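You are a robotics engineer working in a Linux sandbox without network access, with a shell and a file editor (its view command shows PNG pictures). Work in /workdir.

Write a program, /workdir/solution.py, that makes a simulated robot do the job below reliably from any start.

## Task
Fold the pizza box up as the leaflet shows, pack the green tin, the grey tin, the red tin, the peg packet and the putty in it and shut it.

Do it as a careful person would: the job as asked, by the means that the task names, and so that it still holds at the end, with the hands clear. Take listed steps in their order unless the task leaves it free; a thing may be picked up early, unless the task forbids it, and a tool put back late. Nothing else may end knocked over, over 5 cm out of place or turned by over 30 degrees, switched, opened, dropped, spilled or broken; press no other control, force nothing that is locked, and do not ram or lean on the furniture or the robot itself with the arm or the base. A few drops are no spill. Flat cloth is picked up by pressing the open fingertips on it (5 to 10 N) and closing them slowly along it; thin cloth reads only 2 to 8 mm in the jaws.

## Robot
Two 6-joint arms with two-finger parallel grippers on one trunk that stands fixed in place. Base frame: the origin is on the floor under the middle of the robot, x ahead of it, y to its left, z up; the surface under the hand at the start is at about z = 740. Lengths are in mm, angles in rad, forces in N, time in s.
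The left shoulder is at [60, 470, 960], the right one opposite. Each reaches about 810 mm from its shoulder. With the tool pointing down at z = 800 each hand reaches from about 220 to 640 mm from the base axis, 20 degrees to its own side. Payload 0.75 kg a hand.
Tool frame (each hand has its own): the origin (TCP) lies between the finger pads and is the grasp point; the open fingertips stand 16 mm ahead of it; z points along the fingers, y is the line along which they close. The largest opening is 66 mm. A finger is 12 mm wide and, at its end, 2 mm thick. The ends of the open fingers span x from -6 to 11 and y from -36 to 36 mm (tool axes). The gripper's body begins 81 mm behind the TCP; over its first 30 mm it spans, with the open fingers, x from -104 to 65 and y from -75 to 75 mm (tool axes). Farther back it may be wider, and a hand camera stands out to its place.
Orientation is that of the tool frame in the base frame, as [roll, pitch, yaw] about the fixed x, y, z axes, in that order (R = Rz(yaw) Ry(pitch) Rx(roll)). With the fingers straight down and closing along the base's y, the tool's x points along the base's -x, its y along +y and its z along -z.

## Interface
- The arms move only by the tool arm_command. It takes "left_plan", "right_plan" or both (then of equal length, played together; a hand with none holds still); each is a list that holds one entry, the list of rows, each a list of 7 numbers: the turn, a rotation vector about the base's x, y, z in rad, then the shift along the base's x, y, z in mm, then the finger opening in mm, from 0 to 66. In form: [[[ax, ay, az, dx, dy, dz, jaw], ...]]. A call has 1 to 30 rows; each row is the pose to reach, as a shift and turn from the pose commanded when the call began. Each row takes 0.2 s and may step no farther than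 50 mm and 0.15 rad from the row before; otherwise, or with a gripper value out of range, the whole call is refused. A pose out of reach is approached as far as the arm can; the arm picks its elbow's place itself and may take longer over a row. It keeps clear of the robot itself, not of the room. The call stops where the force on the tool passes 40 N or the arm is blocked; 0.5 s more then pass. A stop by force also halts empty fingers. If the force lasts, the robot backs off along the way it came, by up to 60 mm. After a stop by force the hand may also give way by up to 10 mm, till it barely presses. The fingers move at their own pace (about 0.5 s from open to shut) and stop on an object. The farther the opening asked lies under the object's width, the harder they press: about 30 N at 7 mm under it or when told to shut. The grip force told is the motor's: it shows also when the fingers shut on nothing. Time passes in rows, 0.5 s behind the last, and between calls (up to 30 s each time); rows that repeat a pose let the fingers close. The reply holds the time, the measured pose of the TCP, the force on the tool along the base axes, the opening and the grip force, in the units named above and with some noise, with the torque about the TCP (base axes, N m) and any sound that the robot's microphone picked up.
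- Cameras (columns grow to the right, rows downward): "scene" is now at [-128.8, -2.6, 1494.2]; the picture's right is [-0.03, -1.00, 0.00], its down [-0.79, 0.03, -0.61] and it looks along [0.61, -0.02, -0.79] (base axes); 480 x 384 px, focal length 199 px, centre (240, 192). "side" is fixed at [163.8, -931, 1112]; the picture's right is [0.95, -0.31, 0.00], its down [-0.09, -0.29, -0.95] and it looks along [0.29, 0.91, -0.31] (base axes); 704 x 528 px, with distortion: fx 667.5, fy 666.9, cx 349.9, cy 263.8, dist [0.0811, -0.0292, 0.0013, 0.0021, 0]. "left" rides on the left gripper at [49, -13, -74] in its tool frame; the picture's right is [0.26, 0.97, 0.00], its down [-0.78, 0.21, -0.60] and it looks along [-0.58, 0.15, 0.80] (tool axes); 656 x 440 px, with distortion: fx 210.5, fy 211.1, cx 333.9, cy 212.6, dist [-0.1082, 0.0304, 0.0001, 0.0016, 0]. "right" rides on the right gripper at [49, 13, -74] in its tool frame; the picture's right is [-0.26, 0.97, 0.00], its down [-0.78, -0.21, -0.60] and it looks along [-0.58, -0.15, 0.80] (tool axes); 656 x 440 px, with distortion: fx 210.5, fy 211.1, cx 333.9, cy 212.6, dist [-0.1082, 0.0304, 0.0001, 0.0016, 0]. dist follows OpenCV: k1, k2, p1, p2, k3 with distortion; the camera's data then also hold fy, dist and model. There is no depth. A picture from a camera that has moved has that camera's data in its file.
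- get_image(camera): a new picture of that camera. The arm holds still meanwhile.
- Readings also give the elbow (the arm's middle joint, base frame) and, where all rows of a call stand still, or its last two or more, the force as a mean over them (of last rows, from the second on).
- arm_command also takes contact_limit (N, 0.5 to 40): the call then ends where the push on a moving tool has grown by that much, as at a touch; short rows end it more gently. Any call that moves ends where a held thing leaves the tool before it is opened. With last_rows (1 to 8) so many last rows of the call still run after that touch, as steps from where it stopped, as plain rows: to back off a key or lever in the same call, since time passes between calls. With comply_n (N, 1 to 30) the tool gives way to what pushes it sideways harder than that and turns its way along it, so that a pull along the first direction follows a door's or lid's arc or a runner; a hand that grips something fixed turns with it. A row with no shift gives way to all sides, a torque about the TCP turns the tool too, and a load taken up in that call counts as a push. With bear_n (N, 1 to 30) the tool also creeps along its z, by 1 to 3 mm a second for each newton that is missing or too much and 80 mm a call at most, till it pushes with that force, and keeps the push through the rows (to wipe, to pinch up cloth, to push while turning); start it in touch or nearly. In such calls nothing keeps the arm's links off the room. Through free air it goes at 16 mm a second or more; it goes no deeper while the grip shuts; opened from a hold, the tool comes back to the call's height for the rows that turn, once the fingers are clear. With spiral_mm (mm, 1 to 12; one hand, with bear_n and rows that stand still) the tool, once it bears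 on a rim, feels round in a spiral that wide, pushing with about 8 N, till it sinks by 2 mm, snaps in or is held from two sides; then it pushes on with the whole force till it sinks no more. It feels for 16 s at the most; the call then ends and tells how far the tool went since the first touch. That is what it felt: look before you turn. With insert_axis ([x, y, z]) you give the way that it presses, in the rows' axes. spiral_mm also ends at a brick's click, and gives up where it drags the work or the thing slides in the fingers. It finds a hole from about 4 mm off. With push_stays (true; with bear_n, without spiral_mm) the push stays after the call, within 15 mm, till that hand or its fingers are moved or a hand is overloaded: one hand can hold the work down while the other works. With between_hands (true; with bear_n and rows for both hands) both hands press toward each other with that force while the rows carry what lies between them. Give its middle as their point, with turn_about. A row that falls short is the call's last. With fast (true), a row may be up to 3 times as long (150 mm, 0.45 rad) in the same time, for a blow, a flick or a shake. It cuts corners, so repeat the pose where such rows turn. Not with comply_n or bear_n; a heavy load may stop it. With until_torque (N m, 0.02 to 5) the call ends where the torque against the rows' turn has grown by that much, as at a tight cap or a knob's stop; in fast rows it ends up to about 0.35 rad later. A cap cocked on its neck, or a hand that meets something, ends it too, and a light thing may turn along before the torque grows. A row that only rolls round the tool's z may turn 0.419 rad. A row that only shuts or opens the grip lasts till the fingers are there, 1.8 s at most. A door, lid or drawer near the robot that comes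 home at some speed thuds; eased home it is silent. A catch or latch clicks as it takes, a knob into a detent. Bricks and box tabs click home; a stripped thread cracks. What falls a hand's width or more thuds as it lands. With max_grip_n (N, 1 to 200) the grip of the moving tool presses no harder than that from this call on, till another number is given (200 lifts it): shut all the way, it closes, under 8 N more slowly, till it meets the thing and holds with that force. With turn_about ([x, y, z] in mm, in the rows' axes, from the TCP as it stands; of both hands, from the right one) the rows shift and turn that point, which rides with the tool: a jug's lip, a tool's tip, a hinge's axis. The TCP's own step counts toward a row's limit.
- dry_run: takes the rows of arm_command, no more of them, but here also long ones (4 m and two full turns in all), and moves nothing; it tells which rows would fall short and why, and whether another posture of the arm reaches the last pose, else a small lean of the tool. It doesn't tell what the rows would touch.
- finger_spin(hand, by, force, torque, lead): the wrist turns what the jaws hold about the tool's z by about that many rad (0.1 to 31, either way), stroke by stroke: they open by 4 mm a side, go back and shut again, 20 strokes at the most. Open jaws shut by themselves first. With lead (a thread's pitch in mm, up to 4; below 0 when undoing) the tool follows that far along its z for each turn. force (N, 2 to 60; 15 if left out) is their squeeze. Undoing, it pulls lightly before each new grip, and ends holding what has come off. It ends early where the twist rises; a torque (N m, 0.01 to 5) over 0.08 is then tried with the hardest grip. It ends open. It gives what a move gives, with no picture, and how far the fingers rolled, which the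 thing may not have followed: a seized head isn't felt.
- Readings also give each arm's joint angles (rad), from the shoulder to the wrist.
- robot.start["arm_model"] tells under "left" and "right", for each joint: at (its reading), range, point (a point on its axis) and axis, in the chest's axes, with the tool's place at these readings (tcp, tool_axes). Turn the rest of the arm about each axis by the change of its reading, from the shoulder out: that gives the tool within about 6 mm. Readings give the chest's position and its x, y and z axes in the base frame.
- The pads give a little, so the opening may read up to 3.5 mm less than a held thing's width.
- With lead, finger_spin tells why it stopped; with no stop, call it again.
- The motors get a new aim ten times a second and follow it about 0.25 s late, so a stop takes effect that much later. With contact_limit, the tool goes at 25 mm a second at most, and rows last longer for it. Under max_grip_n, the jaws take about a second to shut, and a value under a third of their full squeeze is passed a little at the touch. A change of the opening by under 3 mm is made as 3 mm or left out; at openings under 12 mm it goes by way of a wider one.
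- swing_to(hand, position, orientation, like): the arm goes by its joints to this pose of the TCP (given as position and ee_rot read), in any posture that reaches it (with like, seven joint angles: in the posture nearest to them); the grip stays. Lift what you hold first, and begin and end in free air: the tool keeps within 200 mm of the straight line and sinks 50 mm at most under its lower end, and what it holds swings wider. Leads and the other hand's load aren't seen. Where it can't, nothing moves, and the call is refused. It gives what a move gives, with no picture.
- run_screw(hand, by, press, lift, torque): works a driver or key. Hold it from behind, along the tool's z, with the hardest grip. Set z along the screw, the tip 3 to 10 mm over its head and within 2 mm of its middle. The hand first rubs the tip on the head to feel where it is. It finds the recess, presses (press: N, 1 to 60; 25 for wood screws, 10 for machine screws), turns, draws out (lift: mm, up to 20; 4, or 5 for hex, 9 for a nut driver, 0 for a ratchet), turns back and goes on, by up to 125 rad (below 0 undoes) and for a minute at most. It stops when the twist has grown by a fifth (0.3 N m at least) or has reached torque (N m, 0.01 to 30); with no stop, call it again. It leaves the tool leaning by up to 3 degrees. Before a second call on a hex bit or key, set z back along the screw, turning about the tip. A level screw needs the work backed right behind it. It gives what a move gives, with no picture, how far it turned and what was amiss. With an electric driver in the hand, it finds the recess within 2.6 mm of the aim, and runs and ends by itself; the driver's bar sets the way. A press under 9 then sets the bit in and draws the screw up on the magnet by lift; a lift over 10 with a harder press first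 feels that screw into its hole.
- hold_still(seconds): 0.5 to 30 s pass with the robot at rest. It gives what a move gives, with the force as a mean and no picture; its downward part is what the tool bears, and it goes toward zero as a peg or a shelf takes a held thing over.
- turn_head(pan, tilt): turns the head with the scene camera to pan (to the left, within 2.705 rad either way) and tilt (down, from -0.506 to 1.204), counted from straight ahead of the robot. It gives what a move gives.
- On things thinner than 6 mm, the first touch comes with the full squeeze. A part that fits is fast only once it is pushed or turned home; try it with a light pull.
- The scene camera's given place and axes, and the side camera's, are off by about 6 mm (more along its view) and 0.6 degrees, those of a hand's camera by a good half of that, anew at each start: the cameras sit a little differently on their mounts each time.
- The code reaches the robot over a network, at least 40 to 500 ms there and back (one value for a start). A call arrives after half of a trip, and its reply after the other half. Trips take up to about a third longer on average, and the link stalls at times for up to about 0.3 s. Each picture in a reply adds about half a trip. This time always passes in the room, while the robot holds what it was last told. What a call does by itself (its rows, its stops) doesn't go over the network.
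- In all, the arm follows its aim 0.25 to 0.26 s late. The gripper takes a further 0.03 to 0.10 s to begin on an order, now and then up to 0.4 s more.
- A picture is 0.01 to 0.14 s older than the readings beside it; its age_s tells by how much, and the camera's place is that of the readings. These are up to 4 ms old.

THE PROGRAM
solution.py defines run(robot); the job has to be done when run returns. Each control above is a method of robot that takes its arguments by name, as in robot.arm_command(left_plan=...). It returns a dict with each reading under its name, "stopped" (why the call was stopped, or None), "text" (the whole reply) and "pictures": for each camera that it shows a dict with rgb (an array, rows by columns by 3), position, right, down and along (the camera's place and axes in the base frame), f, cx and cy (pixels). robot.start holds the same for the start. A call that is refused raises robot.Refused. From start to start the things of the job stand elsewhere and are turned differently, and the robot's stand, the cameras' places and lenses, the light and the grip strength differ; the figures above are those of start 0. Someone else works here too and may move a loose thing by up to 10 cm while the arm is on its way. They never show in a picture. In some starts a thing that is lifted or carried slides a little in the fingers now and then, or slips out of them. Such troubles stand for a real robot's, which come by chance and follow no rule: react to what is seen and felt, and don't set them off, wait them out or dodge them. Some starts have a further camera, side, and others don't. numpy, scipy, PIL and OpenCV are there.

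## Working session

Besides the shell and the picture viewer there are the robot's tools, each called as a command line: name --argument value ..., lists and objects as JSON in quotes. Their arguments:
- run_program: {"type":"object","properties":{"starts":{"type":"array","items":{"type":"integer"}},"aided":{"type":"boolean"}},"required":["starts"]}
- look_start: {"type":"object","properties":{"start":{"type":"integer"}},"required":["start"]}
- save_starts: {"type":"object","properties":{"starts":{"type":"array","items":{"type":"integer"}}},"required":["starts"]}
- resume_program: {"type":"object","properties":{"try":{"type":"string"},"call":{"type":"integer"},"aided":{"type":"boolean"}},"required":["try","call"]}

Start 0 reads:
time: 0.0
left_position: [333.9, 114.4, 986.0]
left_ee_rot: [3.124, -0.015, 3.136]
left_wrist_force: [-0.5, 0.3, -0.4]
left_wrist_torque: [0.01, -0.04, 0.0]
left_finger_gap: 66.1
left_grasp_force: 0.0
left_joint angles: [0.913, 0.339, 0.0, 1.358, 0.002, 1.47, 0.908]
left_elbow: [155.0, 347.0, 1223.1]
right_position: [362.1, -207.3, 1038.4]
right_ee_rot: [-3.127, -0.016, -3.138]
right_wrist_force: [0.0, -1.0, 0.0]
right_wrist_torque: [0.0, 0.01, 0.01]
right_finger_gap: 66.1
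right_grasp_force: 0.1
right_joint angles: [0.716, 0.154, 0.0, 1.449, 0.0, 1.56, 0.71]
right_elbow: [139.0, -401.0, 1247.0]
chest position: [-0.1, 0.1, 960.0]
chest axes: [[1.0, 0.0, 0.0], [0.0, 1.0, 0.0], [0.0, 0.0, 1.0]]
head pan, tilt: [-0.033, 0.915]
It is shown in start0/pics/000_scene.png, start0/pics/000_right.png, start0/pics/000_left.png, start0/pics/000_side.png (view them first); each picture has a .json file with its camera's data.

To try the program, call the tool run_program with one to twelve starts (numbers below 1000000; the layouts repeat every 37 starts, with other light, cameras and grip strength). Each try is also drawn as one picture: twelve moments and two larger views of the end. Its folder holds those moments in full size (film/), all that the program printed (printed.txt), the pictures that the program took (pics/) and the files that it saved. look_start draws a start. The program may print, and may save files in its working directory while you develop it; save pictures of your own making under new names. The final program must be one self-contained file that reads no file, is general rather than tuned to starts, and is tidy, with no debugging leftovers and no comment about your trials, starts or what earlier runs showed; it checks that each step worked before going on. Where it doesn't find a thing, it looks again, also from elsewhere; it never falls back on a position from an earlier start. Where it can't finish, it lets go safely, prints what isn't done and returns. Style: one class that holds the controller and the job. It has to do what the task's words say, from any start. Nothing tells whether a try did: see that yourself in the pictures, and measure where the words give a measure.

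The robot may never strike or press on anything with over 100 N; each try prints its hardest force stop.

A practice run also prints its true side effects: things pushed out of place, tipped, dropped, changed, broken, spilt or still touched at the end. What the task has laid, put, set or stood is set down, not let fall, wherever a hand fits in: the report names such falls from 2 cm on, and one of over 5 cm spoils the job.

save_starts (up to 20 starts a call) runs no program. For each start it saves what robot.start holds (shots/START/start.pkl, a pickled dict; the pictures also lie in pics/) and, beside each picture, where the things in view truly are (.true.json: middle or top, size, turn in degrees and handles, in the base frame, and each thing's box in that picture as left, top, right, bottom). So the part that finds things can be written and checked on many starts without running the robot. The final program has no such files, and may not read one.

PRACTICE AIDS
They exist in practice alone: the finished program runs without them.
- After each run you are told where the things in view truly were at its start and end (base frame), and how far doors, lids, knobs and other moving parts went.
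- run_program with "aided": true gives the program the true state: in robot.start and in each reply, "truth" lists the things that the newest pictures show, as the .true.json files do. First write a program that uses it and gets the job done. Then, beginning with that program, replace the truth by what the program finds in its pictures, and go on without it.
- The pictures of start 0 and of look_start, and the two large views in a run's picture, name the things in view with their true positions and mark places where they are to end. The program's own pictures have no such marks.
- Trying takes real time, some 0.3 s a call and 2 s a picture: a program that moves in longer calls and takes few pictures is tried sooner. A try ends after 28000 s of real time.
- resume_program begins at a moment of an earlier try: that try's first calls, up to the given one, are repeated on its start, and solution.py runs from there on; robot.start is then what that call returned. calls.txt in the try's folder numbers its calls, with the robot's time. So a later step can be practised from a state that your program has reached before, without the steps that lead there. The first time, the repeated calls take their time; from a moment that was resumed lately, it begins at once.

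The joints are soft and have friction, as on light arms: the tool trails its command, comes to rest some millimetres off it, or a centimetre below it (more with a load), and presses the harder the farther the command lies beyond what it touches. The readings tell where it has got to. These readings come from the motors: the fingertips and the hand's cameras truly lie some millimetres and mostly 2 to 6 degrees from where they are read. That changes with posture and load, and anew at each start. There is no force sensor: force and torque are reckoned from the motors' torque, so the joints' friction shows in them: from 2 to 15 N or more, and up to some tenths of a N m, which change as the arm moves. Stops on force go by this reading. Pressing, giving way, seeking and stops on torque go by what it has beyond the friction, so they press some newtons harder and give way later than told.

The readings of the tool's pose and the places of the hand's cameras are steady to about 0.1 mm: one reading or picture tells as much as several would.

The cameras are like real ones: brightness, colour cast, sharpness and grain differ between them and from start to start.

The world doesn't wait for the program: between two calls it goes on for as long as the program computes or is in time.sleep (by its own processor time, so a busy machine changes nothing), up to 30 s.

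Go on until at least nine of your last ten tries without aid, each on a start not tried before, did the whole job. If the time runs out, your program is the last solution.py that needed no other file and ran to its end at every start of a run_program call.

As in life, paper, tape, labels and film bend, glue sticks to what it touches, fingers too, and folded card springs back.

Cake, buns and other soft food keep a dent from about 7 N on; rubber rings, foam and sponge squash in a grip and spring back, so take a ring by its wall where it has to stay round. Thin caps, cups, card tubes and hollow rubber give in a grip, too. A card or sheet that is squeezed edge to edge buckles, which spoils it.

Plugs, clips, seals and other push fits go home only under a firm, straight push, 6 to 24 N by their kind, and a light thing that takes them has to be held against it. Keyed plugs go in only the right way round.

```bash
cd /workdir; ls -laR . | head -60; nproc; free -g; python3 -c "import cv2, numpy, scipy; print(cv2.__version__, numpy.__version__, scipy.__version__)"; python3 --version
```

```text
.:
total 16
drwxr-xr-x  4 agent agent 4096 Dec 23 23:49 .
drwxr-xr-x 22 root  root  4096 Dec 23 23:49 ..
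drwxr-xr-x  2 agent agent 4096 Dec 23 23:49 pics
drwxr-xr-x  3 agent agent 4096 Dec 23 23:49 start0

./pics:
total 8
drwxr-xr-x 2 agent agent 4096 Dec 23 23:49 .
drwxr-xr-x 4 agent agent 4096 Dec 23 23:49 ..

./start0:
total 12
drwxr-xr-x 3 agent agent 4096 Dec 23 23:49 .
drwxr-xr-x 4 agent agent 4096 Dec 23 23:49 ..
drwxr-xr-x 2 agent agent 4096 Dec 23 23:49 pics

./start0/pics:
total 1620
drwxr-xr-x 2 agent agent   4096 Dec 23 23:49 .
drwxr-xr-x 3 agent agent   4096 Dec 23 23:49 ..
-rw-r--r-- 1 agent agent    274 Jan  1  1970 000_left.json
-rw-r--r-- 1 agent agent 359000 Jan  1  1970 000_left.png
-rw-r--r-- 1 agent agent    276 Jan  1  1970 000_right.json
-rw-r--r-- 1 agent agent 441956 Jan  1  1970 000_right.png
-rw-r--r-- 1 agent agent    194 Jan  1  1970 000_scene.json
-rw-r--r-- 1 agent agent 290417 Jan  1  1970 000_scene.png
-rw-r--r-- 1 agent agent    274 Jan  1  1970 000_side.json
-rw-r--r-- 1 agent agent 536820 Jan  1  1970 000_side.png
2
               total        used        free      shared  buff/cache   available
Mem:               3           0           3           0           0           3
Swap:              0           0           0
4.12.0 2.3.5 1.16.1
Python 3.13.15
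```

View /workdir/start0/pics/000_scene.png

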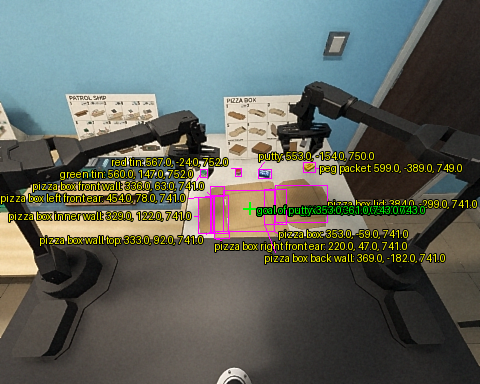

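View /workdir/start0/pics/000_right.png

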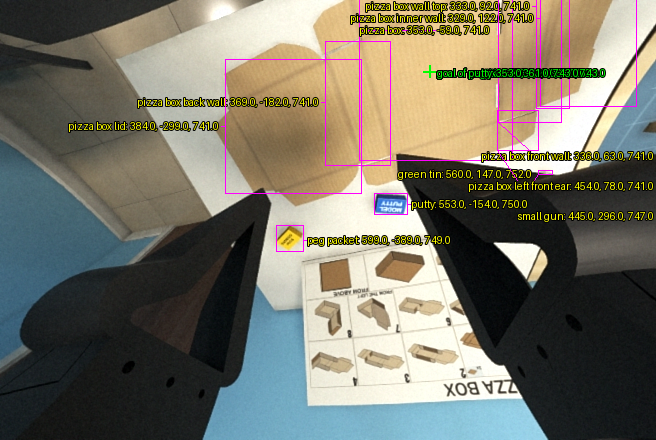

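View /workdir/start0/pics/000_left.png

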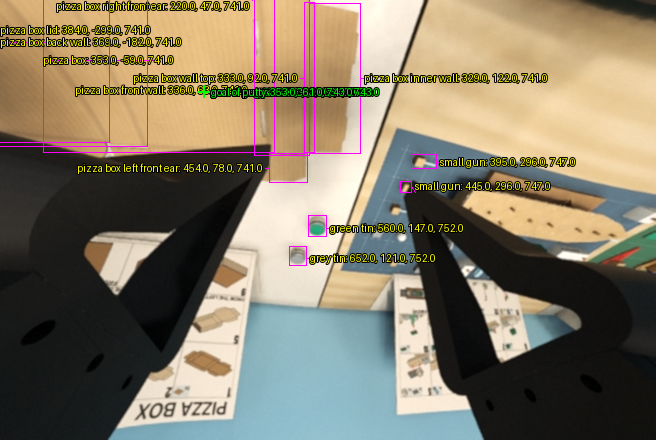

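View /workdir/start0/pics/000_side.png

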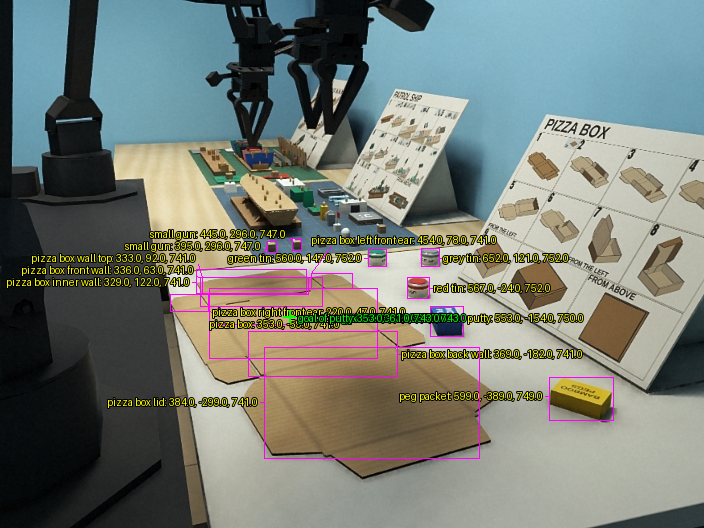

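save_starts --starts '[0,1,2,3,4,5,6,7,8,9,10,11,12,13,14,15,16,17,18,19]'

```text
shots/0: start.pkl, pics/000_scene.true.json, pics/000_right.true.json, pics/000_left.true.json, pics/000_side.true.json
shots/1: start.pkl, pics/000_scene.true.json, pics/000_right.true.json, pics/000_left.true.json, pics/000_side.true.json
shots/2: start.pkl, pics/000_scene.true.json, pics/000_right.true.json, pics/000_left.true.json, pics/000_side.true.json
shots/3: start.pkl, pics/000_scene.true.json, pics/000_right.true.json, pics/000_left.true.json, pics/000_side.true.json
shots/4: start.pkl, pics/000_scene.true.json, pics/000_right.true.json, pics/000_left.true.json, pics/000_side.true.json
shots/5: start.pkl, pics/000_scene.true.json, pics/000_right.true.json, pics/000_left.true.json, pics/000_side.true.json
shots/6: start.pkl, pics/000_scene.true.json, pics/000_right.true.json, pics/000_left.true.json, pics/000_side.true.json
shots/7: start.pkl, pics/000_scene.true.json, pics/000_right.true.json, pics/000_left.true.json, pics/000_side.true.json
shots/8: start.pkl, pics/000_scene.true.json, pics/000_right.true.json, pics/000_left.true.json, pics/000_side.true.json
shots/9: start.pkl, pics/000_scene.true.json, pics/000_right.true.json, pics/000_left.true.json, pics/000_side.true.json
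shots/10: start.pkl, pics/000_scene.true.json, pics/000_right.true.json, pics/000_left.true.json, pics/000_side.true.json
shots/11: start.pkl, pics/000_scene.true.json, pics/000_right.true.json, pics/000_left.true.json, pics/000_side.true.json
shots/12: start.pkl, pics/000_scene.true.json, pics/000_right.true.json, pics/000_left.true.json, pics/000_side.true.json
shots/13: start.pkl, pics/000_scene.true.json, pics/000_right.true.json, pics/000_left.true.json, pics/000_side.true.json
shots/14: start.pkl, pics/000_scene.true.json, pics/000_right.true.json, pics/000_left.true.json, pics/000_side.true.json
shots/15: start.pkl, pics/000_scene.true.json, pics/000_right.true.json, pics/000_left.true.json, pics/000_side.true.json
shots/16: start.pkl, pics/000_scene.true.json, pics/000_right.true.json, pics/000_left.true.json, pics/000_side.true.json
shots/17: start.pkl, pics/000_scene.true.json, pics/000_right.true.json, pics/000_left.true.json, pics/000_side.true.json
shots/18: start.pkl, pics/000_scene.true.json, pics/000_right.true.json, pics/000_left.true.json, pics/000_side.true.json
shots/19: start.pkl, pics/000_scene.true.json, pics/000_right.true.json, pics/000_left.true.json, pics/000_side.true.json
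```

```bash
cd /workdir; cat start0/pics/*.json; ls -R shots | head -40; cat shots/0/pics/*scene*.true.json
```

```text
{"position": [285.9, 100.6, 1061.4], "right": [-0.2508, 0.9678, 0.0199], "down": [0.7857, 0.1914, 0.5882], "along": [0.5654, 0.1631, -0.8085], "f": 210.5, "cx": 333.9, "cy": 212.6, "fy": 211.1, "dist": [-0.1082, 0.0304, 0.0001, 0.0016, 0], "model": "radial", "age_s": 0.126}{"position": [314.2, -193.7, 1114.2], "right": [0.2526, 0.9674, -0.0169], "down": [0.7853, -0.1948, 0.5876], "along": [0.5652, -0.1617, -0.809], "f": 210.5, "cx": 333.9, "cy": 212.6, "fy": 211.1, "dist": [-0.1082, 0.0304, 0.0001, 0.0016, 0], "model": "radial", "age_s": 0.118}{"position": [-128.8, -2.6, 1494.2], "right": [-0.0328, -0.9995, 0.0], "down": [-0.7924, 0.026, -0.6095], "along": [0.6091, -0.02, -0.7928], "f": 199.1, "cx": 240.0, "cy": 192.0, "age_s": 0.124}{"position": [163.8, -931.0, 1112.0], "right": [0.9523, -0.3052, 0.0], "down": [-0.0944, -0.2945, -0.951], "along": [0.2902, 0.9056, -0.3092], "f": 667.5, "cx": 349.9, "cy": 263.8, "fy": 666.9, "dist": [0.0811, -0.0292, 0.0013, 0.0021, 0], "model": "radial", "age_s": 0.122}shots:
0
1
10
11
12
13
14
15
16
17
18
19
2
3
4
5
6
7
8
9

shots/0:
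pics
start.pkl

shots/0/pics:
000_left.json
000_left.png
000_left.true.json
000_right.json
000_right.png
000_right.true.json
000_scene.json
000_scene.png
000_scene.true.json
000_side.json
000_side.png
000_side.true.json

{"time_s": 0.0, "things": [{"name": "pizza box", "centre": [353.0, -59.0, 741.0], "size": [183.0, 193.0, 3.0], "yaw": -172.0, "tilt": 0, "foot_top_z": [740.0, 743.0], "box": [223, 190, 274, 231]}, {"name": "green tin", "centre": [560.0, 147.0, 752.0], "size": [33.0, 33.0, 24.0], "yaw": 104.0, "tilt": 0, "foot_top_z": [740.0, 764.0], "box": [200, 169, 207, 177]}, {"name": "pizza box inside", "top": [353.0, -61.0, 743.0], "size": [156.0, 156.0], "yaw": -172.0}, {"name": "grey tin", "centre": [652.0, 121.0, 752.0], "size": [33.0, 33.0, 24.0], "yaw": -80.0, "tilt": 0, "foot_top_z": [740.0, 764.0]}, {"name": "red tin", "centre": [567.0, -24.0, 752.0], "size": [33.0, 33.0, 24.0], "yaw": -116.0, "tilt": 0, "foot_top_z": [740.0, 764.0], "box": [235, 168, 241, 176]}, {"name": "peg packet", "centre": [599.0, -389.0, 749.0], "size": [53.0, 36.0, 18.0], "yaw": 126.0, "tilt": 0, "foot_top_z": [740.0, 758.0], "box": [303, 162, 315, 172]}, {"name": "putty", "centre": [553.0, -154.0, 750.0], "size": [58.0, 34.0, 20.0], "yaw": -105.0, "tilt": 0, "foot_top_z": [740.0, 760.0], "box": [258, 169, 271, 178]}, {"name": "pizza box inner wall", "centre": [329.0, 122.0, 741.0], "handles": [[326.0, 140.0, 741.0]], "moves": "turns", "axis": [0.99, 0.13, 0.0], "pivot": [332.0, 96.0, 741.0], "now": -0.0, "shut_open": [90.0, 0.0], "box": [198, 197, 213, 233]}, {"name": "pizza box wall top", "centre": [333.0, 92.0, 741.0], "moves": "turns", "axis": [0.99, 0.13, 0.0], "pivot": [333.0, 89.0, 741.0], "now": -0.0, "shut_open": [90.0, 0.0], "box": [210, 197, 214, 232]}, {"name": "pizza box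 front wall", "centre": [336.0, 63.0, 741.0], "moves": "turns", "axis": [0.99, 0.13, 0.0], "pivot": [340.0, 36.0, 741.0], "now": -0.0, "shut_open": [90.0, 0.0], "box": [211, 195, 228, 233]}, {"name": "pizza box left front ear", "centre": [454.0, 78.0, 741.0], "handles": [[440.0, 99.0, 741.0]], "moves": "turns", "axis": [0.99, 0.13, 0.0], "pivot": [458.0, 49.0, 741.0], "now": -0.0, "shut_open": [90.0, 0.0], "box": [210, 186, 224, 196]}, {"name": "pizza box right front ear", "centre": [220.0, 47.0, 741.0], "handles": [[221.0, 70.0, 741.0]], "moves": "turns", "axis": [0.99, 0.13, 0.0], "pivot": [223.0, 17.0, 741.0], "now": -0.0, "shut_open": [90.0, 0.0], "box": [214, 231, 229, 238]}, {"name": "small gun", "centre": [395.0, 296.0, 747.0], "size": [37.0, 14.0, 15.0], "yaw": -90.0, "tilt": 0, "foot_top_z": [740.0, 755.0]}, {"name": "pizza box back wall", "centre": [369.0, -182.0, 741.0], "moves": "turns", "axis": [-0.99, -0.13, 0.0], "pivot": [365.0, -155.0, 741.0], "now": -0.0, "shut_open": [90.0, 0.0], "box": [264, 189, 286, 224]}, {"name": "pizza box lid", "centre": [384.0, -299.0, 741.0], "moves": "turns", "axis": [-0.99, -0.13, 0.0], "pivot": [372.0, -208.0, 741.0], "now": 0.0, "shut_open": [90.0, 0.0], "box": [275, 185, 327, 222]}, {"name": "small gun", "centre": [445.0, 296.0, 747.0], "size": [37.0, 14.0, 15.0], "yaw": -90.0, "tilt": 0, "foot_top_z": [740.0, 755.0]}]}
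```

```bash
cd /workdir; cat > show.py <<'E'
import pickle, json, sys, glob
s=pickle.load(open('shots/0/start.pkl','rb'))
for k,v in s.items():
    if k=='pictures':
        for c,p in v.items(): print(c,{a:(b.shape if a=='rgb' else b) for a,b in p.items()})
    else: print(k,v)
seen={}
for f in glob.glob('shots/0/pics/*.true.json'):
    for t in json.load(open(f))['things']:
        t.pop('box',None); seen[t['name']]=t
for t in seen.values(): print(t)
E
python3 show.py
```

```text
stopped None
text time: 0.0
left_position: [333.9, 114.4, 986.0]
left_ee_rot: [3.124, -0.015, 3.136]
left_wrist_force: [-0.5, 0.3, -0.4]
left_wrist_torque: [0.01, -0.04, 0.0]
left_finger_gap: 66.1
left_grasp_force: 0.0
left_joint angles: [0.913, 0.339, 0.0, 1.358, 0.002, 1.47, 0.908]
left_elbow: [155.0, 347.0, 1223.1]
right_position: [362.1, -207.3, 1038.4]
right_ee_rot: [-3.127, -0.016, -3.138]
right_wrist_force: [0.0, -1.0, 0.0]
right_wrist_torque: [0.0, 0.01, 0.01]
right_finger_gap: 66.1
right_grasp_force: 0.1
right_joint angles: [0.716, 0.154, 0.0, 1.449, 0.0, 1.56, 0.71]
right_elbow: [139.0, -401.0, 1247.0]
chest position: [-0.1, 0.1, 960.0]
chest axes: [[1.0, 0.0, 0.0], [0.0, 1.0, 0.0], [0.0, 0.0, 1.0]]
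head pan, tilt: [-0.033, 0.915]
time 0.0
left_position [333.9, 114.4, 986.0]
left_ee_rot [3.124, -0.015, 3.136]
left_wrist_force [-0.5, 0.3, -0.4]
left_wrist_torque [0.01, -0.04, 0.0]
left_finger_gap 66.1
left_grasp_force 0.0
left_joint angles [0.913, 0.339, 0.0, 1.358, 0.002, 1.47, 0.908]
left_elbow [155.0, 347.0, 1223.1]
right_position [362.1, -207.3, 1038.4]
right_ee_rot [-3.127, -0.016, -3.138]
right_wrist_force [0.0, -1.0, 0.0]
right_wrist_torque [0.0, 0.01, 0.01]
right_finger_gap 66.1
right_grasp_force 0.1
right_joint angles [0.716, 0.154, 0.0, 1.449, 0.0, 1.56, 0.71]
right_elbow [139.0, -401.0, 1247.0]
chest position [-0.1, 0.1, 960.0]
chest axes [[1.0, 0.0, 0.0], [0.0, 1.0, 0.0], [0.0, 0.0, 1.0]]
head pan, tilt [-0.033, 0.915]
scene {'position': array([-128.8,   -2.6, 1494.2]), 'right': array([-0.0328, -0.9995,  0.    ]), 'down': array([-0.7924,  0.026 , -0.6095]), 'along': array([ 0.6091, -0.02  , -0.7928]), 'f': 199.1, 'cx': 240.0, 'cy': 192.0, 'age_s': 0.124, 'rgb': (384, 480, 3)}
right {'position': array([ 314.2, -193.7, 1114.2]), 'right': array([ 0.2526,  0.9674, -0.0169]), 'down': array([ 0.7853, -0.1948,  0.5876]), 'along': array([ 0.5652, -0.1617, -0.809 ]), 'f': 210.5, 'cx': 333.9, 'cy': 212.6, 'fy': 211.1, 'dist': array([-1.082e-01,  3.040e-02,  1.000e-04,  1.600e-03,  0.000e+00]), 'model': 'radial', 'age_s': 0.118, 'rgb': (440, 656, 3)}
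left {'position': array([ 285.9,  100.6, 1061.4]), 'right': array([-0.2508,  0.9678,  0.0199]), 'down': array([0.7857, 0.1914, 0.5882]), 'along': array([ 0.5654,  0.1631, -0.8085]), 'f': 210.5, 'cx': 333.9, 'cy': 212.6, 'fy': 211.1, 'dist': array([-1.082e-01,  3.040e-02,  1.000e-04,  1.600e-03,  0.000e+00]), 'model': 'radial', 'age_s': 0.126, 'rgb': (440, 656, 3)}
side {'position': array([ 163.8, -931. , 1112. ]), 'right': array([ 0.9523, -0.3052,  0.    ]), 'down': array([-0.0944, -0.2945, -0.951 ]), 'along': array([ 0.2902,  0.9056, -0.3092]), 'f': 667.5, 'cx': 349.9, 'cy': 263.8, 'fy': 666.9, 'dist': array([ 0.0811, -0.0292,  0.0013,  0.0021,  0.    ]), 'model': 'radial', 'age_s': 0.122, 'rgb': (528, 704, 3)}
arm_model {'left': {'at': [0.91351, 0.33877, 0.0, 1.35717, 0.00209, 1.46887, 0.90757], 'range': [[-3.05433, 3.05433], [-1.81514, 1.22173], [0.0, 0.0], [0.03491, 3.10669], [-3.05433, 3.05433], [-1.8326, 2.19911], [-3.05433, 3.05433]], 'point': [[60.0, 470.0, -48.0], [60.0, 470.0, 0.0], [60.0, 470.0, 0.0], [155.2, 346.6, 263.2], [276.5, 189.5, 238.2], [337.1, 111.0, 225.7], [335.4, 112.8, 121.0]], 'axis': [[0.0, 0.0, -1.0], [0.7916, 0.611, 0.0], [0.0, 0.0, 0.0], [0.7916, 0.611, 0.0], [-0.6062, 0.7854, 0.1248], [0.7914, 0.6112, -0.0021], [0.0158, -0.0171, 0.9997]], 'slides': [False, False, False, False, False, False, False], 'tcp': [334.0, 114.4, 26.0], 'tool_axes': [[-0.9999, 0.0047, 0.0151], [0.005, 0.9998, 0.017], [-0.0151, 0.0171, -0.9997]]}, 'right': {'at': [0.71524, 0.15324, 0.0, 1.4488, 0.00052, 1.56067, 0.71017], 'range': [[-3.05433, 3.05433], [-1.81514, 1.22173], [0.0, 0.0], [0.03491, 3.10669], [-3.05433, 3.05433], [-1.8326, 2.19911], [-3.05433, 3.05433]], 'point': [[60.0, -470.0, -48.1], [60.0, -470.0, 0.0], [60.0, -470.0, 0.0], [139.0, -401.4, 287.4], [289.9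, -270.3, 281.2], [365.4, -204.8, 278.1], [363.7, -206.1, 173.3]], 'axis': [[0.0, 0.0, 1.0], [-0.6558, 0.755, 0.0], [0.0, 0.0, 0.0], [-0.6558, 0.755, 0.0], [0.7546, 0.6554, -0.0311], [-0.6557, 0.755, 0.0006], [-0.0162, -0.0133, -0.9998]], 'slides': [False, False, False, False, False, False, False], 'tcp': [362.2, -207.4, 78.4], 'tool_axes': [[-0.9999, -0.0041, 0.0154], [-0.0043, 0.9999, -0.0132], [-0.0154, -0.0133, -0.9998]]}}
{'name': 'pizza box', 'centre': [353.0, -59.0, 741.0], 'size': [183.0, 193.0, 3.0], 'yaw': -172.0, 'tilt': 0, 'foot_top_z': [740.0, 743.0]}
{'name': 'green tin', 'centre': [560.0, 147.0, 752.0], 'size': [33.0, 33.0, 24.0], 'yaw': 104.0, 'tilt': 0, 'foot_top_z': [740.0, 764.0]}
{'name': 'pizza box inside', 'top': [353.0, -61.0, 743.0], 'size': [156.0, 156.0], 'yaw': -172.0}
{'name': 'grey tin', 'centre': [652.0, 121.0, 752.0], 'size': [33.0, 33.0, 24.0], 'yaw': -80.0, 'tilt': 0, 'foot_top_z': [740.0, 764.0]}
{'name': 'red tin', 'centre': [567.0, -24.0, 752.0], 'size': [33.0, 33.0, 24.0], 'yaw': -116.0, 'tilt': 0, 'foot_top_z': [740.0, 764.0]}
{'name': 'peg packet', 'centre': [599.0, -389.0, 749.0], 'size': [53.0, 36.0, 18.0], 'yaw': 126.0, 'tilt': 0, 'foot_top_z': [740.0, 758.0]}
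{'name': 'putty', 'centre': [553.0, -154.0, 750.0], 'size': [58.0, 34.0, 20.0], 'yaw': -105.0, 'tilt': 0, 'foot_top_z': [740.0, 760.0]}
{'name': 'pizza box inner wall', 'centre': [329.0, 122.0, 741.0], 'handles': [[326.0, 140.0, 741.0]], 'moves': 'turns', 'axis': [0.99, 0.13, 0.0], 'pivot': [332.0, 96.0, 741.0], 'now': -0.0, 'shut_open': [90.0, 0.0]}
{'name': 'pizza box wall top', 'centre': [333.0, 92.0, 741.0], 'moves': 'turns', 'axis': [0.99, 0.13, 0.0], 'pivot': [333.0, 89.0, 741.0], 'now': -0.0, 'shut_open': [90.0, 0.0]}
{'name': 'pizza box front wall', 'centre': [336.0, 63.0, 741.0], 'moves': 'turns', 'axis': [0.99, 0.13, 0.0], 'pivot': [340.0, 36.0, 741.0], 'now': -0.0, 'shut_open': [90.0, 0.0]}
{'name': 'pizza box left front ear', 'centre': [454.0, 78.0, 741.0], 'handles': [[440.0, 99.0, 741.0]], 'moves': 'turns', 'axis': [0.99, 0.13, 0.0], 'pivot': [458.0, 49.0, 741.0], 'now': -0.0, 'shut_open': [90.0, 0.0]}
{'name': 'pizza box right front ear', 'centre': [220.0, 47.0, 741.0], 'handles': [[221.0, 70.0, 741.0]], 'moves': 'turns', 'axis': [0.99, 0.13, 0.0], 'pivot': [223.0, 17.0, 741.0], 'now': -0.0, 'shut_open': [90.0, 0.0]}
{'name': 'small gun', 'centre': [445.0, 296.0, 747.0], 'size': [37.0, 14.0, 15.0], 'yaw': -90.0, 'tilt': 0, 'foot_top_z': [740.0, 755.0]}
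{'name': 'pizza box back wall', 'centre': [369.0, -182.0, 741.0], 'moves': 'turns', 'axis': [-0.99, -0.13, 0.0], 'pivot': [365.0, -155.0, 741.0], 'now': -0.0, 'shut_open': [90.0, 0.0]}
{'name': 'pizza box lid', 'centre': [384.0, -299.0, 741.0], 'moves': 'turns', 'axis': [-0.99, -0.13, 0.0], 'pivot': [372.0, -208.0, 741.0], 'now': 0.0, 'shut_open': [90.0, 0.0]}
```

```bash
cd /workdir; cat > lay.py <<'E'
import pickle, json, sys, glob, os
for i in sorted(int(x) for x in os.listdir('shots')):
    seen={}
    for f in glob.glob(f'shots/{i}/pics/*.true.json'):
        for t in json.load(open(f))['things']:
            t.pop('box',None); seen[t['name']]=t
    s=pickle.load(open(f'shots/{i}/start.pkl','rb'))
    print(i, list(s['pictures']), s['left_position'], s['right_position'], s['chest position'] if 'chest position' in s else '')
    for n in ['pizza box','green tin','grey tin','red tin','peg packet','putty']:
        t=seen.get(n)
        if t: print('   ',n,t['centre'],t['size'],t['yaw'],t['tilt'],t['foot_top_z'])
        else: print('   ',n,None)
    print('    others',[n for n in seen if not n.startswith('pizza') and n not in ['green tin','grey tin','red tin','peg packet','putty']])
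E
python3 lay.py
```

```text
0 ['scene', 'right', 'left', 'side'] [333.9, 114.4, 986.0] [362.1, -207.3, 1038.4] [-0.1, 0.1, 960.0]
    pizza box [353.0, -59.0, 741.0] [183.0, 193.0, 3.0] -172.0 0 [740.0, 743.0]
    green tin [560.0, 147.0, 752.0] [33.0, 33.0, 24.0] 104.0 0 [740.0, 764.0]
    grey tin [652.0, 121.0, 752.0] [33.0, 33.0, 24.0] -80.0 0 [740.0, 764.0]
    red tin [567.0, -24.0, 752.0] [33.0, 33.0, 24.0] -116.0 0 [740.0, 764.0]
    peg packet [599.0, -389.0, 749.0] [53.0, 36.0, 18.0] 126.0 0 [740.0, 758.0]
    putty [553.0, -154.0, 750.0] [58.0, 34.0, 20.0] -105.0 0 [740.0, 760.0]
    others ['small gun']
1 ['scene', 'right', 'left', 'side'] [385.1, 160.1, 968.4] [450.2, -270.9, 986.6] [0.1, -0.2, 960.0]
    pizza box [308.0, 9.0, 741.0] [183.0, 193.0, 3.0] 180.0 0 [740.0, 743.0]
    green tin [674.0, 145.0, 752.0] [33.0, 33.0, 24.0] -70.0 0 [740.0, 764.0]
    grey tin [573.0, 90.0, 752.0] [33.0, 33.0, 24.0] 92.0 0 [740.0, 764.0]
    red tin [562.0, -20.0, 752.0] [33.0, 33.0, 24.0] -136.0 0 [740.0, 764.0]
    peg packet [550.0, -162.0, 749.0] [53.0, 36.0, 18.0] 4.0 0 [740.0, 758.0]
    putty [532.0, -234.0, 750.0] [58.0, 34.0, 20.0] -14.0 0 [740.0, 760.0]
    others ['small gun']
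2 ['scene', 'right', 'left', 'side'] [319.6, 152.4, 1030.0] [328.3, -129.2, 1047.4] [0.1, 0.1, 959.9]
    pizza box [361.0, -26.0, 741.0] [183.0, 193.0, 3.0] -178.0 0 [740.0, 743.0]
    green tin [562.0, 15.0, 752.0] [33.0, 33.0, 24.0] 104.0 0 [740.0, 764.0]
    grey tin [579.0, 99.0, 752.0] [33.0, 33.0, 24.0] 154.0 0 [740.0, 764.0]
    red tin [635.0, 72.0, 752.0] [33.0, 33.0, 24.0] 96.0 0 [740.0, 764.0]
    peg packet [601.0, -87.0, 749.0] [53.0, 36.0, 18.0] 168.0 0 [740.0, 758.0]
    putty [592.0, -183.0, 750.0] [58.0, 34.0, 20.0] 64.0 0 [740.0, 760.0]
    others []
3 ['scene', 'right', 'left', 'side'] [357.3, 217.2, 1066.8] [282.3, -59.5, 1027.3] [-0.0, 0.0, 959.9]
    pizza box [341.0, 61.0, 741.0] [183.0, 193.0, 3.0] 157.0 0 [740.0, 743.0]
    green tin [546.0, 63.0, 752.0] [33.0, 33.0, 24.0] 76.0 0 [740.0, 764.0]
    grey tin [630.0, 233.0, 752.0] [33.0, 33.0, 24.0] -35.0 0 [740.0, 764.0]
    red tin [460.0, 296.0, 752.0] [33.0, 33.0, 24.0] 56.0 0 [740.0, 764.0]
    peg packet [526.0, -8.0, 749.0] [53.0, 36.0, 18.0] -145.0 0 [740.0, 758.0]
    putty [527.0, -203.0, 750.0] [58.0, 34.0, 20.0] 128.0 0 [740.0, 760.0]
    others []
4 ['scene', 'right', 'left', 'side'] [343.7, 238.8, 1063.8] [280.4, -67.4, 1051.6] [0.1, -0.1, 960.0]
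    pizza box [295.0, 18.0, 741.0] [183.0, 193.0, 3.0] 172.0 0 [740.0, 743.0]
    green tin [514.0, 68.0, 752.0] [33.0, 33.0, 24.0] 66.0 0 [740.0, 764.0]
    grey tin [646.0, 242.0, 752.0] [33.0, 33.0, 24.0] 155.0 0 [740.0, 764.0]
    red tin [486.0, 257.0, 752.0] [33.0, 33.0, 24.0] -126.0 0 [740.0, 764.0]
    peg packet [548.0, 182.0, 749.0] [53.0, 36.0, 18.0] -147.0 0 [740.0, 758.0]
    putty [513.0, -231.0, 750.0] [58.0, 34.0, 20.0] -104.0 0 [740.0, 760.0]
    others []
5 ['scene', 'right', 'left', 'side'] [322.8, 145.8, 1003.2] [328.8, -130.2, 1036.2] [-0.0, 0.0, 959.8]
    pizza box [297.0, -53.0, 741.0] [183.0, 193.0, 3.0] 179.0 0 [740.0, 743.0]
    green tin [491.0, 86.0, 752.0] [33.0, 33.0, 24.0] 91.0 0 [740.0, 764.0]
    grey tin [627.0, 190.0, 752.0] [33.0, 33.0, 24.0] -134.0 0 [740.0, 764.0]
    red tin [566.0, -123.0, 752.0] [33.0, 33.0, 24.0] 94.0 0 [740.0, 764.0]
    peg packet [510.0, 6.0, 749.0] [53.0, 36.0, 18.0] -11.0 0 [740.0, 758.0]
    putty [506.0, -205.0, 750.0] [58.0, 34.0, 20.0] 70.0 0 [740.0, 760.0]
    others []
6 ['scene', 'right', 'left', 'side'] [339.0, 101.2, 1021.8] [312.6, -164.9, 1052.5] [-0.0, -0.0, 960.2]
    pizza box [298.0, -21.0, 741.0] [183.0, 193.0, 3.0] 171.0 0 [740.0, 743.0]
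    green tin [472.0, -10.0, 752.0] [33.0, 33.0, 24.0] -117.0 0 [740.0, 764.0]
    grey tin [556.0, 36.0, 752.0] [33.0, 33.0, 24.0] -68.0 0 [740.0, 764.0]
    red tin [474.0, 190.0, 752.0] [33.0, 33.0, 24.0] 87.0 0 [740.0, 764.0]
    peg packet [482.0, -193.0, 749.0] [53.0, 36.0, 18.0] 100.0 0 [740.0, 758.0]
    putty [564.0, -38.0, 750.0] [58.0, 34.0, 20.0] 95.0 0 [740.0, 760.0]
    others []
7 ['scene', 'right', 'left', 'side'] [376.1, 180.7, 973.1] [326.1, -135.7, 1036.4] [0.2, 0.2, 960.1]
    pizza box [335.0, -114.0, 741.0] [183.0, 193.0, 3.0] -164.0 0 [740.0, 743.0]
    green tin [472.0, 126.0, 752.0] [33.0, 33.0, 24.0] 83.0 0 [740.0, 764.0]
    grey tin [440.0, 195.0, 752.0] [33.0, 33.0, 24.0] -41.0 0 [740.0, 764.0]
    red tin [584.0, 170.0, 752.0] [33.0, 33.0, 24.0] -30.0 0 [740.0, 764.0]
    peg packet [549.0, 28.0, 749.0] [53.0, 36.0, 18.0] 167.0 0 [740.0, 758.0]
    putty [557.0, -185.0, 750.0] [58.0, 34.0, 20.0] 41.0 0 [740.0, 760.0]
    others ['small gun', 'anchor locker']
8 ['scene', 'right', 'left', 'side'] [326.0, 138.2, 1022.4] [379.1, -173.2, 965.1] [-0.0, -0.1, 960.1]
    pizza box [307.0, -32.0, 741.0] [183.0, 193.0, 3.0] -175.0 0 [740.0, 743.0]
    green tin [512.0, 142.0, 752.0] [33.0, 33.0, 24.0] 95.0 0 [740.0, 764.0]
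    grey tin [590.0, 99.0, 752.0] [33.0, 33.0, 24.0] 70.0 0 [740.0, 764.0]
    red tin [550.0, 37.0, 752.0] [33.0, 33.0, 24.0] -116.0 0 [740.0, 764.0]
    peg packet [568.0, -86.0, 749.0] [53.0, 36.0, 18.0] 172.0 0 [740.0, 758.0]
    putty [561.0, -206.0, 750.0] [58.0, 34.0, 20.0] -53.0 0 [740.0, 760.0]
    others []
9 ['scene', 'right', 'left', 'side'] [315.6, 159.6, 1037.3] [338.5, -98.3, 997.4] [-0.1, 0.1, 960.0]
    pizza box [310.0, 101.0, 741.0] [183.0, 193.0, 3.0] -175.0 0 [740.0, 743.0]
    green tin [512.0, 183.0, 752.0] [33.0, 33.0, 24.0] 125.0 0 [740.0, 764.0]
    grey tin [507.0, -121.0, 752.0] [33.0, 33.0, 24.0] -156.0 0 [740.0, 764.0]
    red tin [677.0, 233.0, 752.0] [33.0, 33.0, 24.0] 61.0 0 [740.0, 764.0]
    peg packet [526.0, -18.0, 749.0] [53.0, 36.0, 18.0] -45.0 0 [740.0, 758.0]
    putty [495.0, -277.0, 750.0] [58.0, 34.0, 20.0] 32.0 0 [740.0, 760.0]
    others []
10 ['scene', 'right', 'left', 'side'] [356.6, 676.8, 985.9] [310.5, -168.6, 1060.0] [-0.1, -0.1, 960.2]
    pizza box [341.0, -76.0, 741.0] [183.0, 193.0, 3.0] 166.0 0 [740.0, 743.0]
    green tin [652.0, 214.0, 752.0] [33.0, 33.0, 24.0] -155.0 0 [740.0, 764.0]
    grey tin [592.0, 51.0, 752.0] [33.0, 33.0, 24.0] -16.0 0 [740.0, 764.0]
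    red tin [582.0, -50.0, 752.0] [33.0, 33.0, 24.0] -49.0 0 [740.0, 764.0]
    peg packet [588.0, -257.0, 749.0] [53.0, 36.0, 18.0] 175.0 0 [740.0, 758.0]
    putty [493.0, -308.0, 750.0] [58.0, 34.0, 20.0] -91.0 0 [740.0, 760.0]
    others ['model hull', 'mast tower', 'bridge', 'mast platform', 'mast']
11 ['scene', 'right', 'left', 'side'] [396.5, 283.2, 1023.5] [399.8, -115.2, 965.1] [-0.1, -0.3, 960.1]
    pizza box [328.0, 127.0, 741.0] [183.0, 193.0, 3.0] 165.0 0 [740.0, 743.0]
    green tin [499.0, 35.0, 752.0] [33.0, 33.0, 24.0] 11.0 0 [740.0, 764.0]
    grey tin [699.0, 255.0, 752.0] [33.0, 33.0, 24.0] -141.0 0 [740.0, 764.0]
    red tin [552.0, 81.0, 752.0] [33.0, 33.0, 24.0] -176.0 0 [740.0, 764.0]
    peg packet [603.0, 234.0, 749.0] [53.0, 36.0, 18.0] 98.0 0 [740.0, 758.0]
    putty [473.0, -82.0, 750.0] [58.0, 34.0, 20.0] 82.0 0 [740.0, 760.0]
    others []
12 ['scene', 'right', 'left', 'side'] [313.7, 163.4, 1035.9] [380.0, -171.4, 965.3] [0.1, -0.1, 959.9]
    pizza box [299.0, -45.0, 741.0] [183.0, 193.0, 3.0] 148.0 0 [740.0, 743.0]
    green tin [675.0, 161.0, 752.0] [33.0, 33.0, 24.0] 135.0 0 [740.0, 764.0]
    grey tin [534.0, 82.0, 752.0] [33.0, 33.0, 24.0] 89.0 0 [740.0, 764.0]
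    red tin [569.0, 171.0, 752.0] [33.0, 33.0, 24.0] 141.0 0 [740.0, 764.0]
    peg packet [525.0, -112.0, 749.0] [53.0, 36.0, 18.0] -51.0 0 [740.0, 758.0]
    putty [499.0, -227.0, 750.0] [58.0, 34.0, 20.0] -77.0 0 [740.0, 760.0]
    others []
13 ['scene', 'right', 'left', 'side'] [279.1, 76.6, 1059.8] [363.9, -204.3, 1029.4] [0.1, -0.1, 959.9]
    pizza box [297.0, 11.0, 741.0] [183.0, 193.0, 3.0] -175.0 0 [740.0, 743.0]
    green tin [621.0, 206.0, 752.0] [33.0, 33.0, 24.0] 0.0 0 [740.0, 764.0]
    grey tin [487.0, 29.0, 752.0] [33.0, 33.0, 24.0] 130.0 0 [740.0, 764.0]
    red tin [533.0, -41.0, 752.0] [33.0, 33.0, 24.0] -178.0 0 [740.0, 764.0]
    peg packet [551.0, -118.0, 749.0] [53.0, 36.0, 18.0] 86.0 0 [740.0, 758.0]
    putty [557.0, -326.0, 750.0] [58.0, 34.0, 20.0] -64.0 0 [740.0, 760.0]
    others []
14 ['scene', 'right', 'left', 'side'] [373.0, 187.4, 978.5] [327.1, -133.0, 1028.2] [0.0, -0.1, 960.0]
    pizza box [378.0, 170.0, 741.0] [183.0, 193.0, 3.0] 163.0 0 [740.0, 743.0]
    green tin [574.0, 114.0, 752.0] [33.0, 33.0, 24.0] 24.0 0 [740.0, 764.0]
    grey tin [693.0, 249.0, 752.0] [33.0, 33.0, 24.0] 9.0 0 [740.0, 764.0]
    red tin [511.0, -119.0, 752.0] [33.0, 33.0, 24.0] 59.0 0 [740.0, 764.0]
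    peg packet [537.0, -22.0, 749.0] [53.0, 36.0, 18.0] 119.0 0 [740.0, 758.0]
    putty [579.0, -140.0, 750.0] [58.0, 34.0, 20.0] -73.0 0 [740.0, 760.0]
    others []
15 ['scene', 'right', 'left', 'side'] [305.0, 180.6, 1069.7] [335.3, -109.2, 1028.4] [-0.1, 0.0, 960.0]
    pizza box [337.0, -9.0, 741.0] [183.0, 193.0, 3.0] 168.0 0 [740.0, 743.0]
    green tin [527.0, 163.0, 752.0] [33.0, 33.0, 24.0] 107.0 0 [740.0, 764.0]
    grey tin [509.0, 220.0, 752.0] [33.0, 33.0, 24.0] 3.0 0 [740.0, 764.0]
    red tin [484.0, 302.0, 752.0] [33.0, 33.0, 24.0] 34.0 0 [740.0, 764.0]
    peg packet [575.0, -122.0, 749.0] [53.0, 36.0, 18.0] -14.0 0 [740.0, 758.0]
    putty [514.0, -259.0, 750.0] [58.0, 34.0, 20.0] 97.0 0 [740.0, 760.0]
    others []
16 ['scene', 'right', 'left', 'side'] [264.7, 118.7, 1071.9] [365.5, -200.2, 1010.5] [0.1, -0.0, 960.1]
    pizza box [343.0, -145.0, 741.0] [183.0, 193.0, 3.0] -174.0 0 [740.0, 743.0]
    green tin [596.0, 126.0, 752.0] [33.0, 33.0, 24.0] -126.0 0 [740.0, 764.0]
    grey tin [570.0, -59.0, 752.0] [33.0, 33.0, 24.0] -84.0 0 [740.0, 764.0]
    red tin [450.0, 110.0, 752.0] [33.0, 33.0, 24.0] -9.0 0 [740.0, 764.0]
    peg packet [562.0, -138.0, 749.0] [53.0, 36.0, 18.0] -131.0 0 [740.0, 758.0]
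    putty [554.0, 9.0, 750.0] [58.0, 34.0, 20.0] -139.0 0 [740.0, 760.0]
    others []
17 ['scene', 'right', 'left', 'side'] [350.1, 686.8, 1012.8] [369.2, -194.0, 967.4] [-0.0, 0.1, 960.1]
    pizza box [358.0, -39.0, 741.0] [183.0, 193.0, 3.0] -179.0 0 [740.0, 743.0]
    green tin [574.0, 63.0, 752.0] [33.0, 33.0, 24.0] 6.0 0 [740.0, 764.0]
    grey tin [562.0, -160.0, 752.0] [33.0, 33.0, 24.0] 89.0 0 [740.0, 764.0]
    red tin [600.0, 165.0, 752.0] [33.0, 33.0, 24.0] 110.0 0 [740.0, 764.0]
    peg packet [591.0, -55.0, 749.0] [53.0, 36.0, 18.0] -96.0 0 [740.0, 758.0]
    putty [576.0, -321.0, 750.0] [58.0, 34.0, 20.0] 152.0 0 [740.0, 760.0]
    others ['model hull', 'mast tower']
18 ['scene', 'right', 'left', 'side'] [368.7, 196.9, 1035.3] [333.3, -115.5, 1045.3] [-0.1, 0.0, 959.9]
    pizza box [298.0, 91.0, 741.0] [183.0, 193.0, 3.0] -159.0 0 [740.0, 743.0]
    green tin [562.0, 50.0, 752.0] [33.0, 33.0, 24.0] 53.0 0 [740.0, 764.0]
    grey tin [532.0, 220.0, 752.0] [33.0, 33.0, 24.0] 174.0 0 [740.0, 764.0]
    red tin [496.0, 105.0, 752.0] [33.0, 33.0, 24.0] -44.0 0 [740.0, 764.0]
    peg packet [554.0, -25.0, 749.0] [53.0, 36.0, 18.0] -9.0 0 [740.0, 758.0]
    putty [571.0, -157.0, 750.0] [58.0, 34.0, 20.0] 65.0 0 [740.0, 760.0]
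    others []
19 ['scene', 'right', 'left', 'side'] [371.9, 189.2, 991.2] [325.4, -137.7, 1050.0] [-0.2, -0.0, 960.0]
    pizza box [336.0, 38.0, 741.0] [183.0, 193.0, 3.0] -180.0 0 [740.0, 743.0]
    green tin [530.0, 88.0, 752.0] [33.0, 33.0, 24.0] 1.0 0 [740.0, 764.0]
    grey tin [610.0, 200.0, 752.0] [33.0, 33.0, 24.0] -116.0 0 [740.0, 764.0]
    red tin [539.0, 17.0, 752.0] [33.0, 33.0, 24.0] 1.0 0 [740.0, 764.0]
    peg packet [563.0, -156.0, 749.0] [53.0, 36.0, 18.0] 161.0 0 [740.0, 758.0]
    putty [535.0, -39.0, 750.0] [58.0, 34.0, 20.0] 172.0 0 [740.0, 760.0]
    others ['small gun']
```

```bash
cd /workdir; mkdir -p tmp; python3 -c "
from PIL import Image
im=Image.open('shots/0/pics/000_side.png'); im.resize((1408,1056),Image.LANCZOS).save('tmp/a.png')
W=Image.new('RGB',(480*4,384*3))
for i in range(12):
    W.paste(Image.open(f'shots/{i}/pics/000_scene.png'),((i%4)*480,(i//4)*384))
W.save('tmp/b.png')
W=Image.new('RGB',(704*3,528*3))
for i in range(9):
    W.paste(Image.open(f'shots/{i+1}/pics/000_side.png'),((i%3)*704,(i//3)*528))
W.save('tmp/c.png')
"
```

```text
(no output)
```

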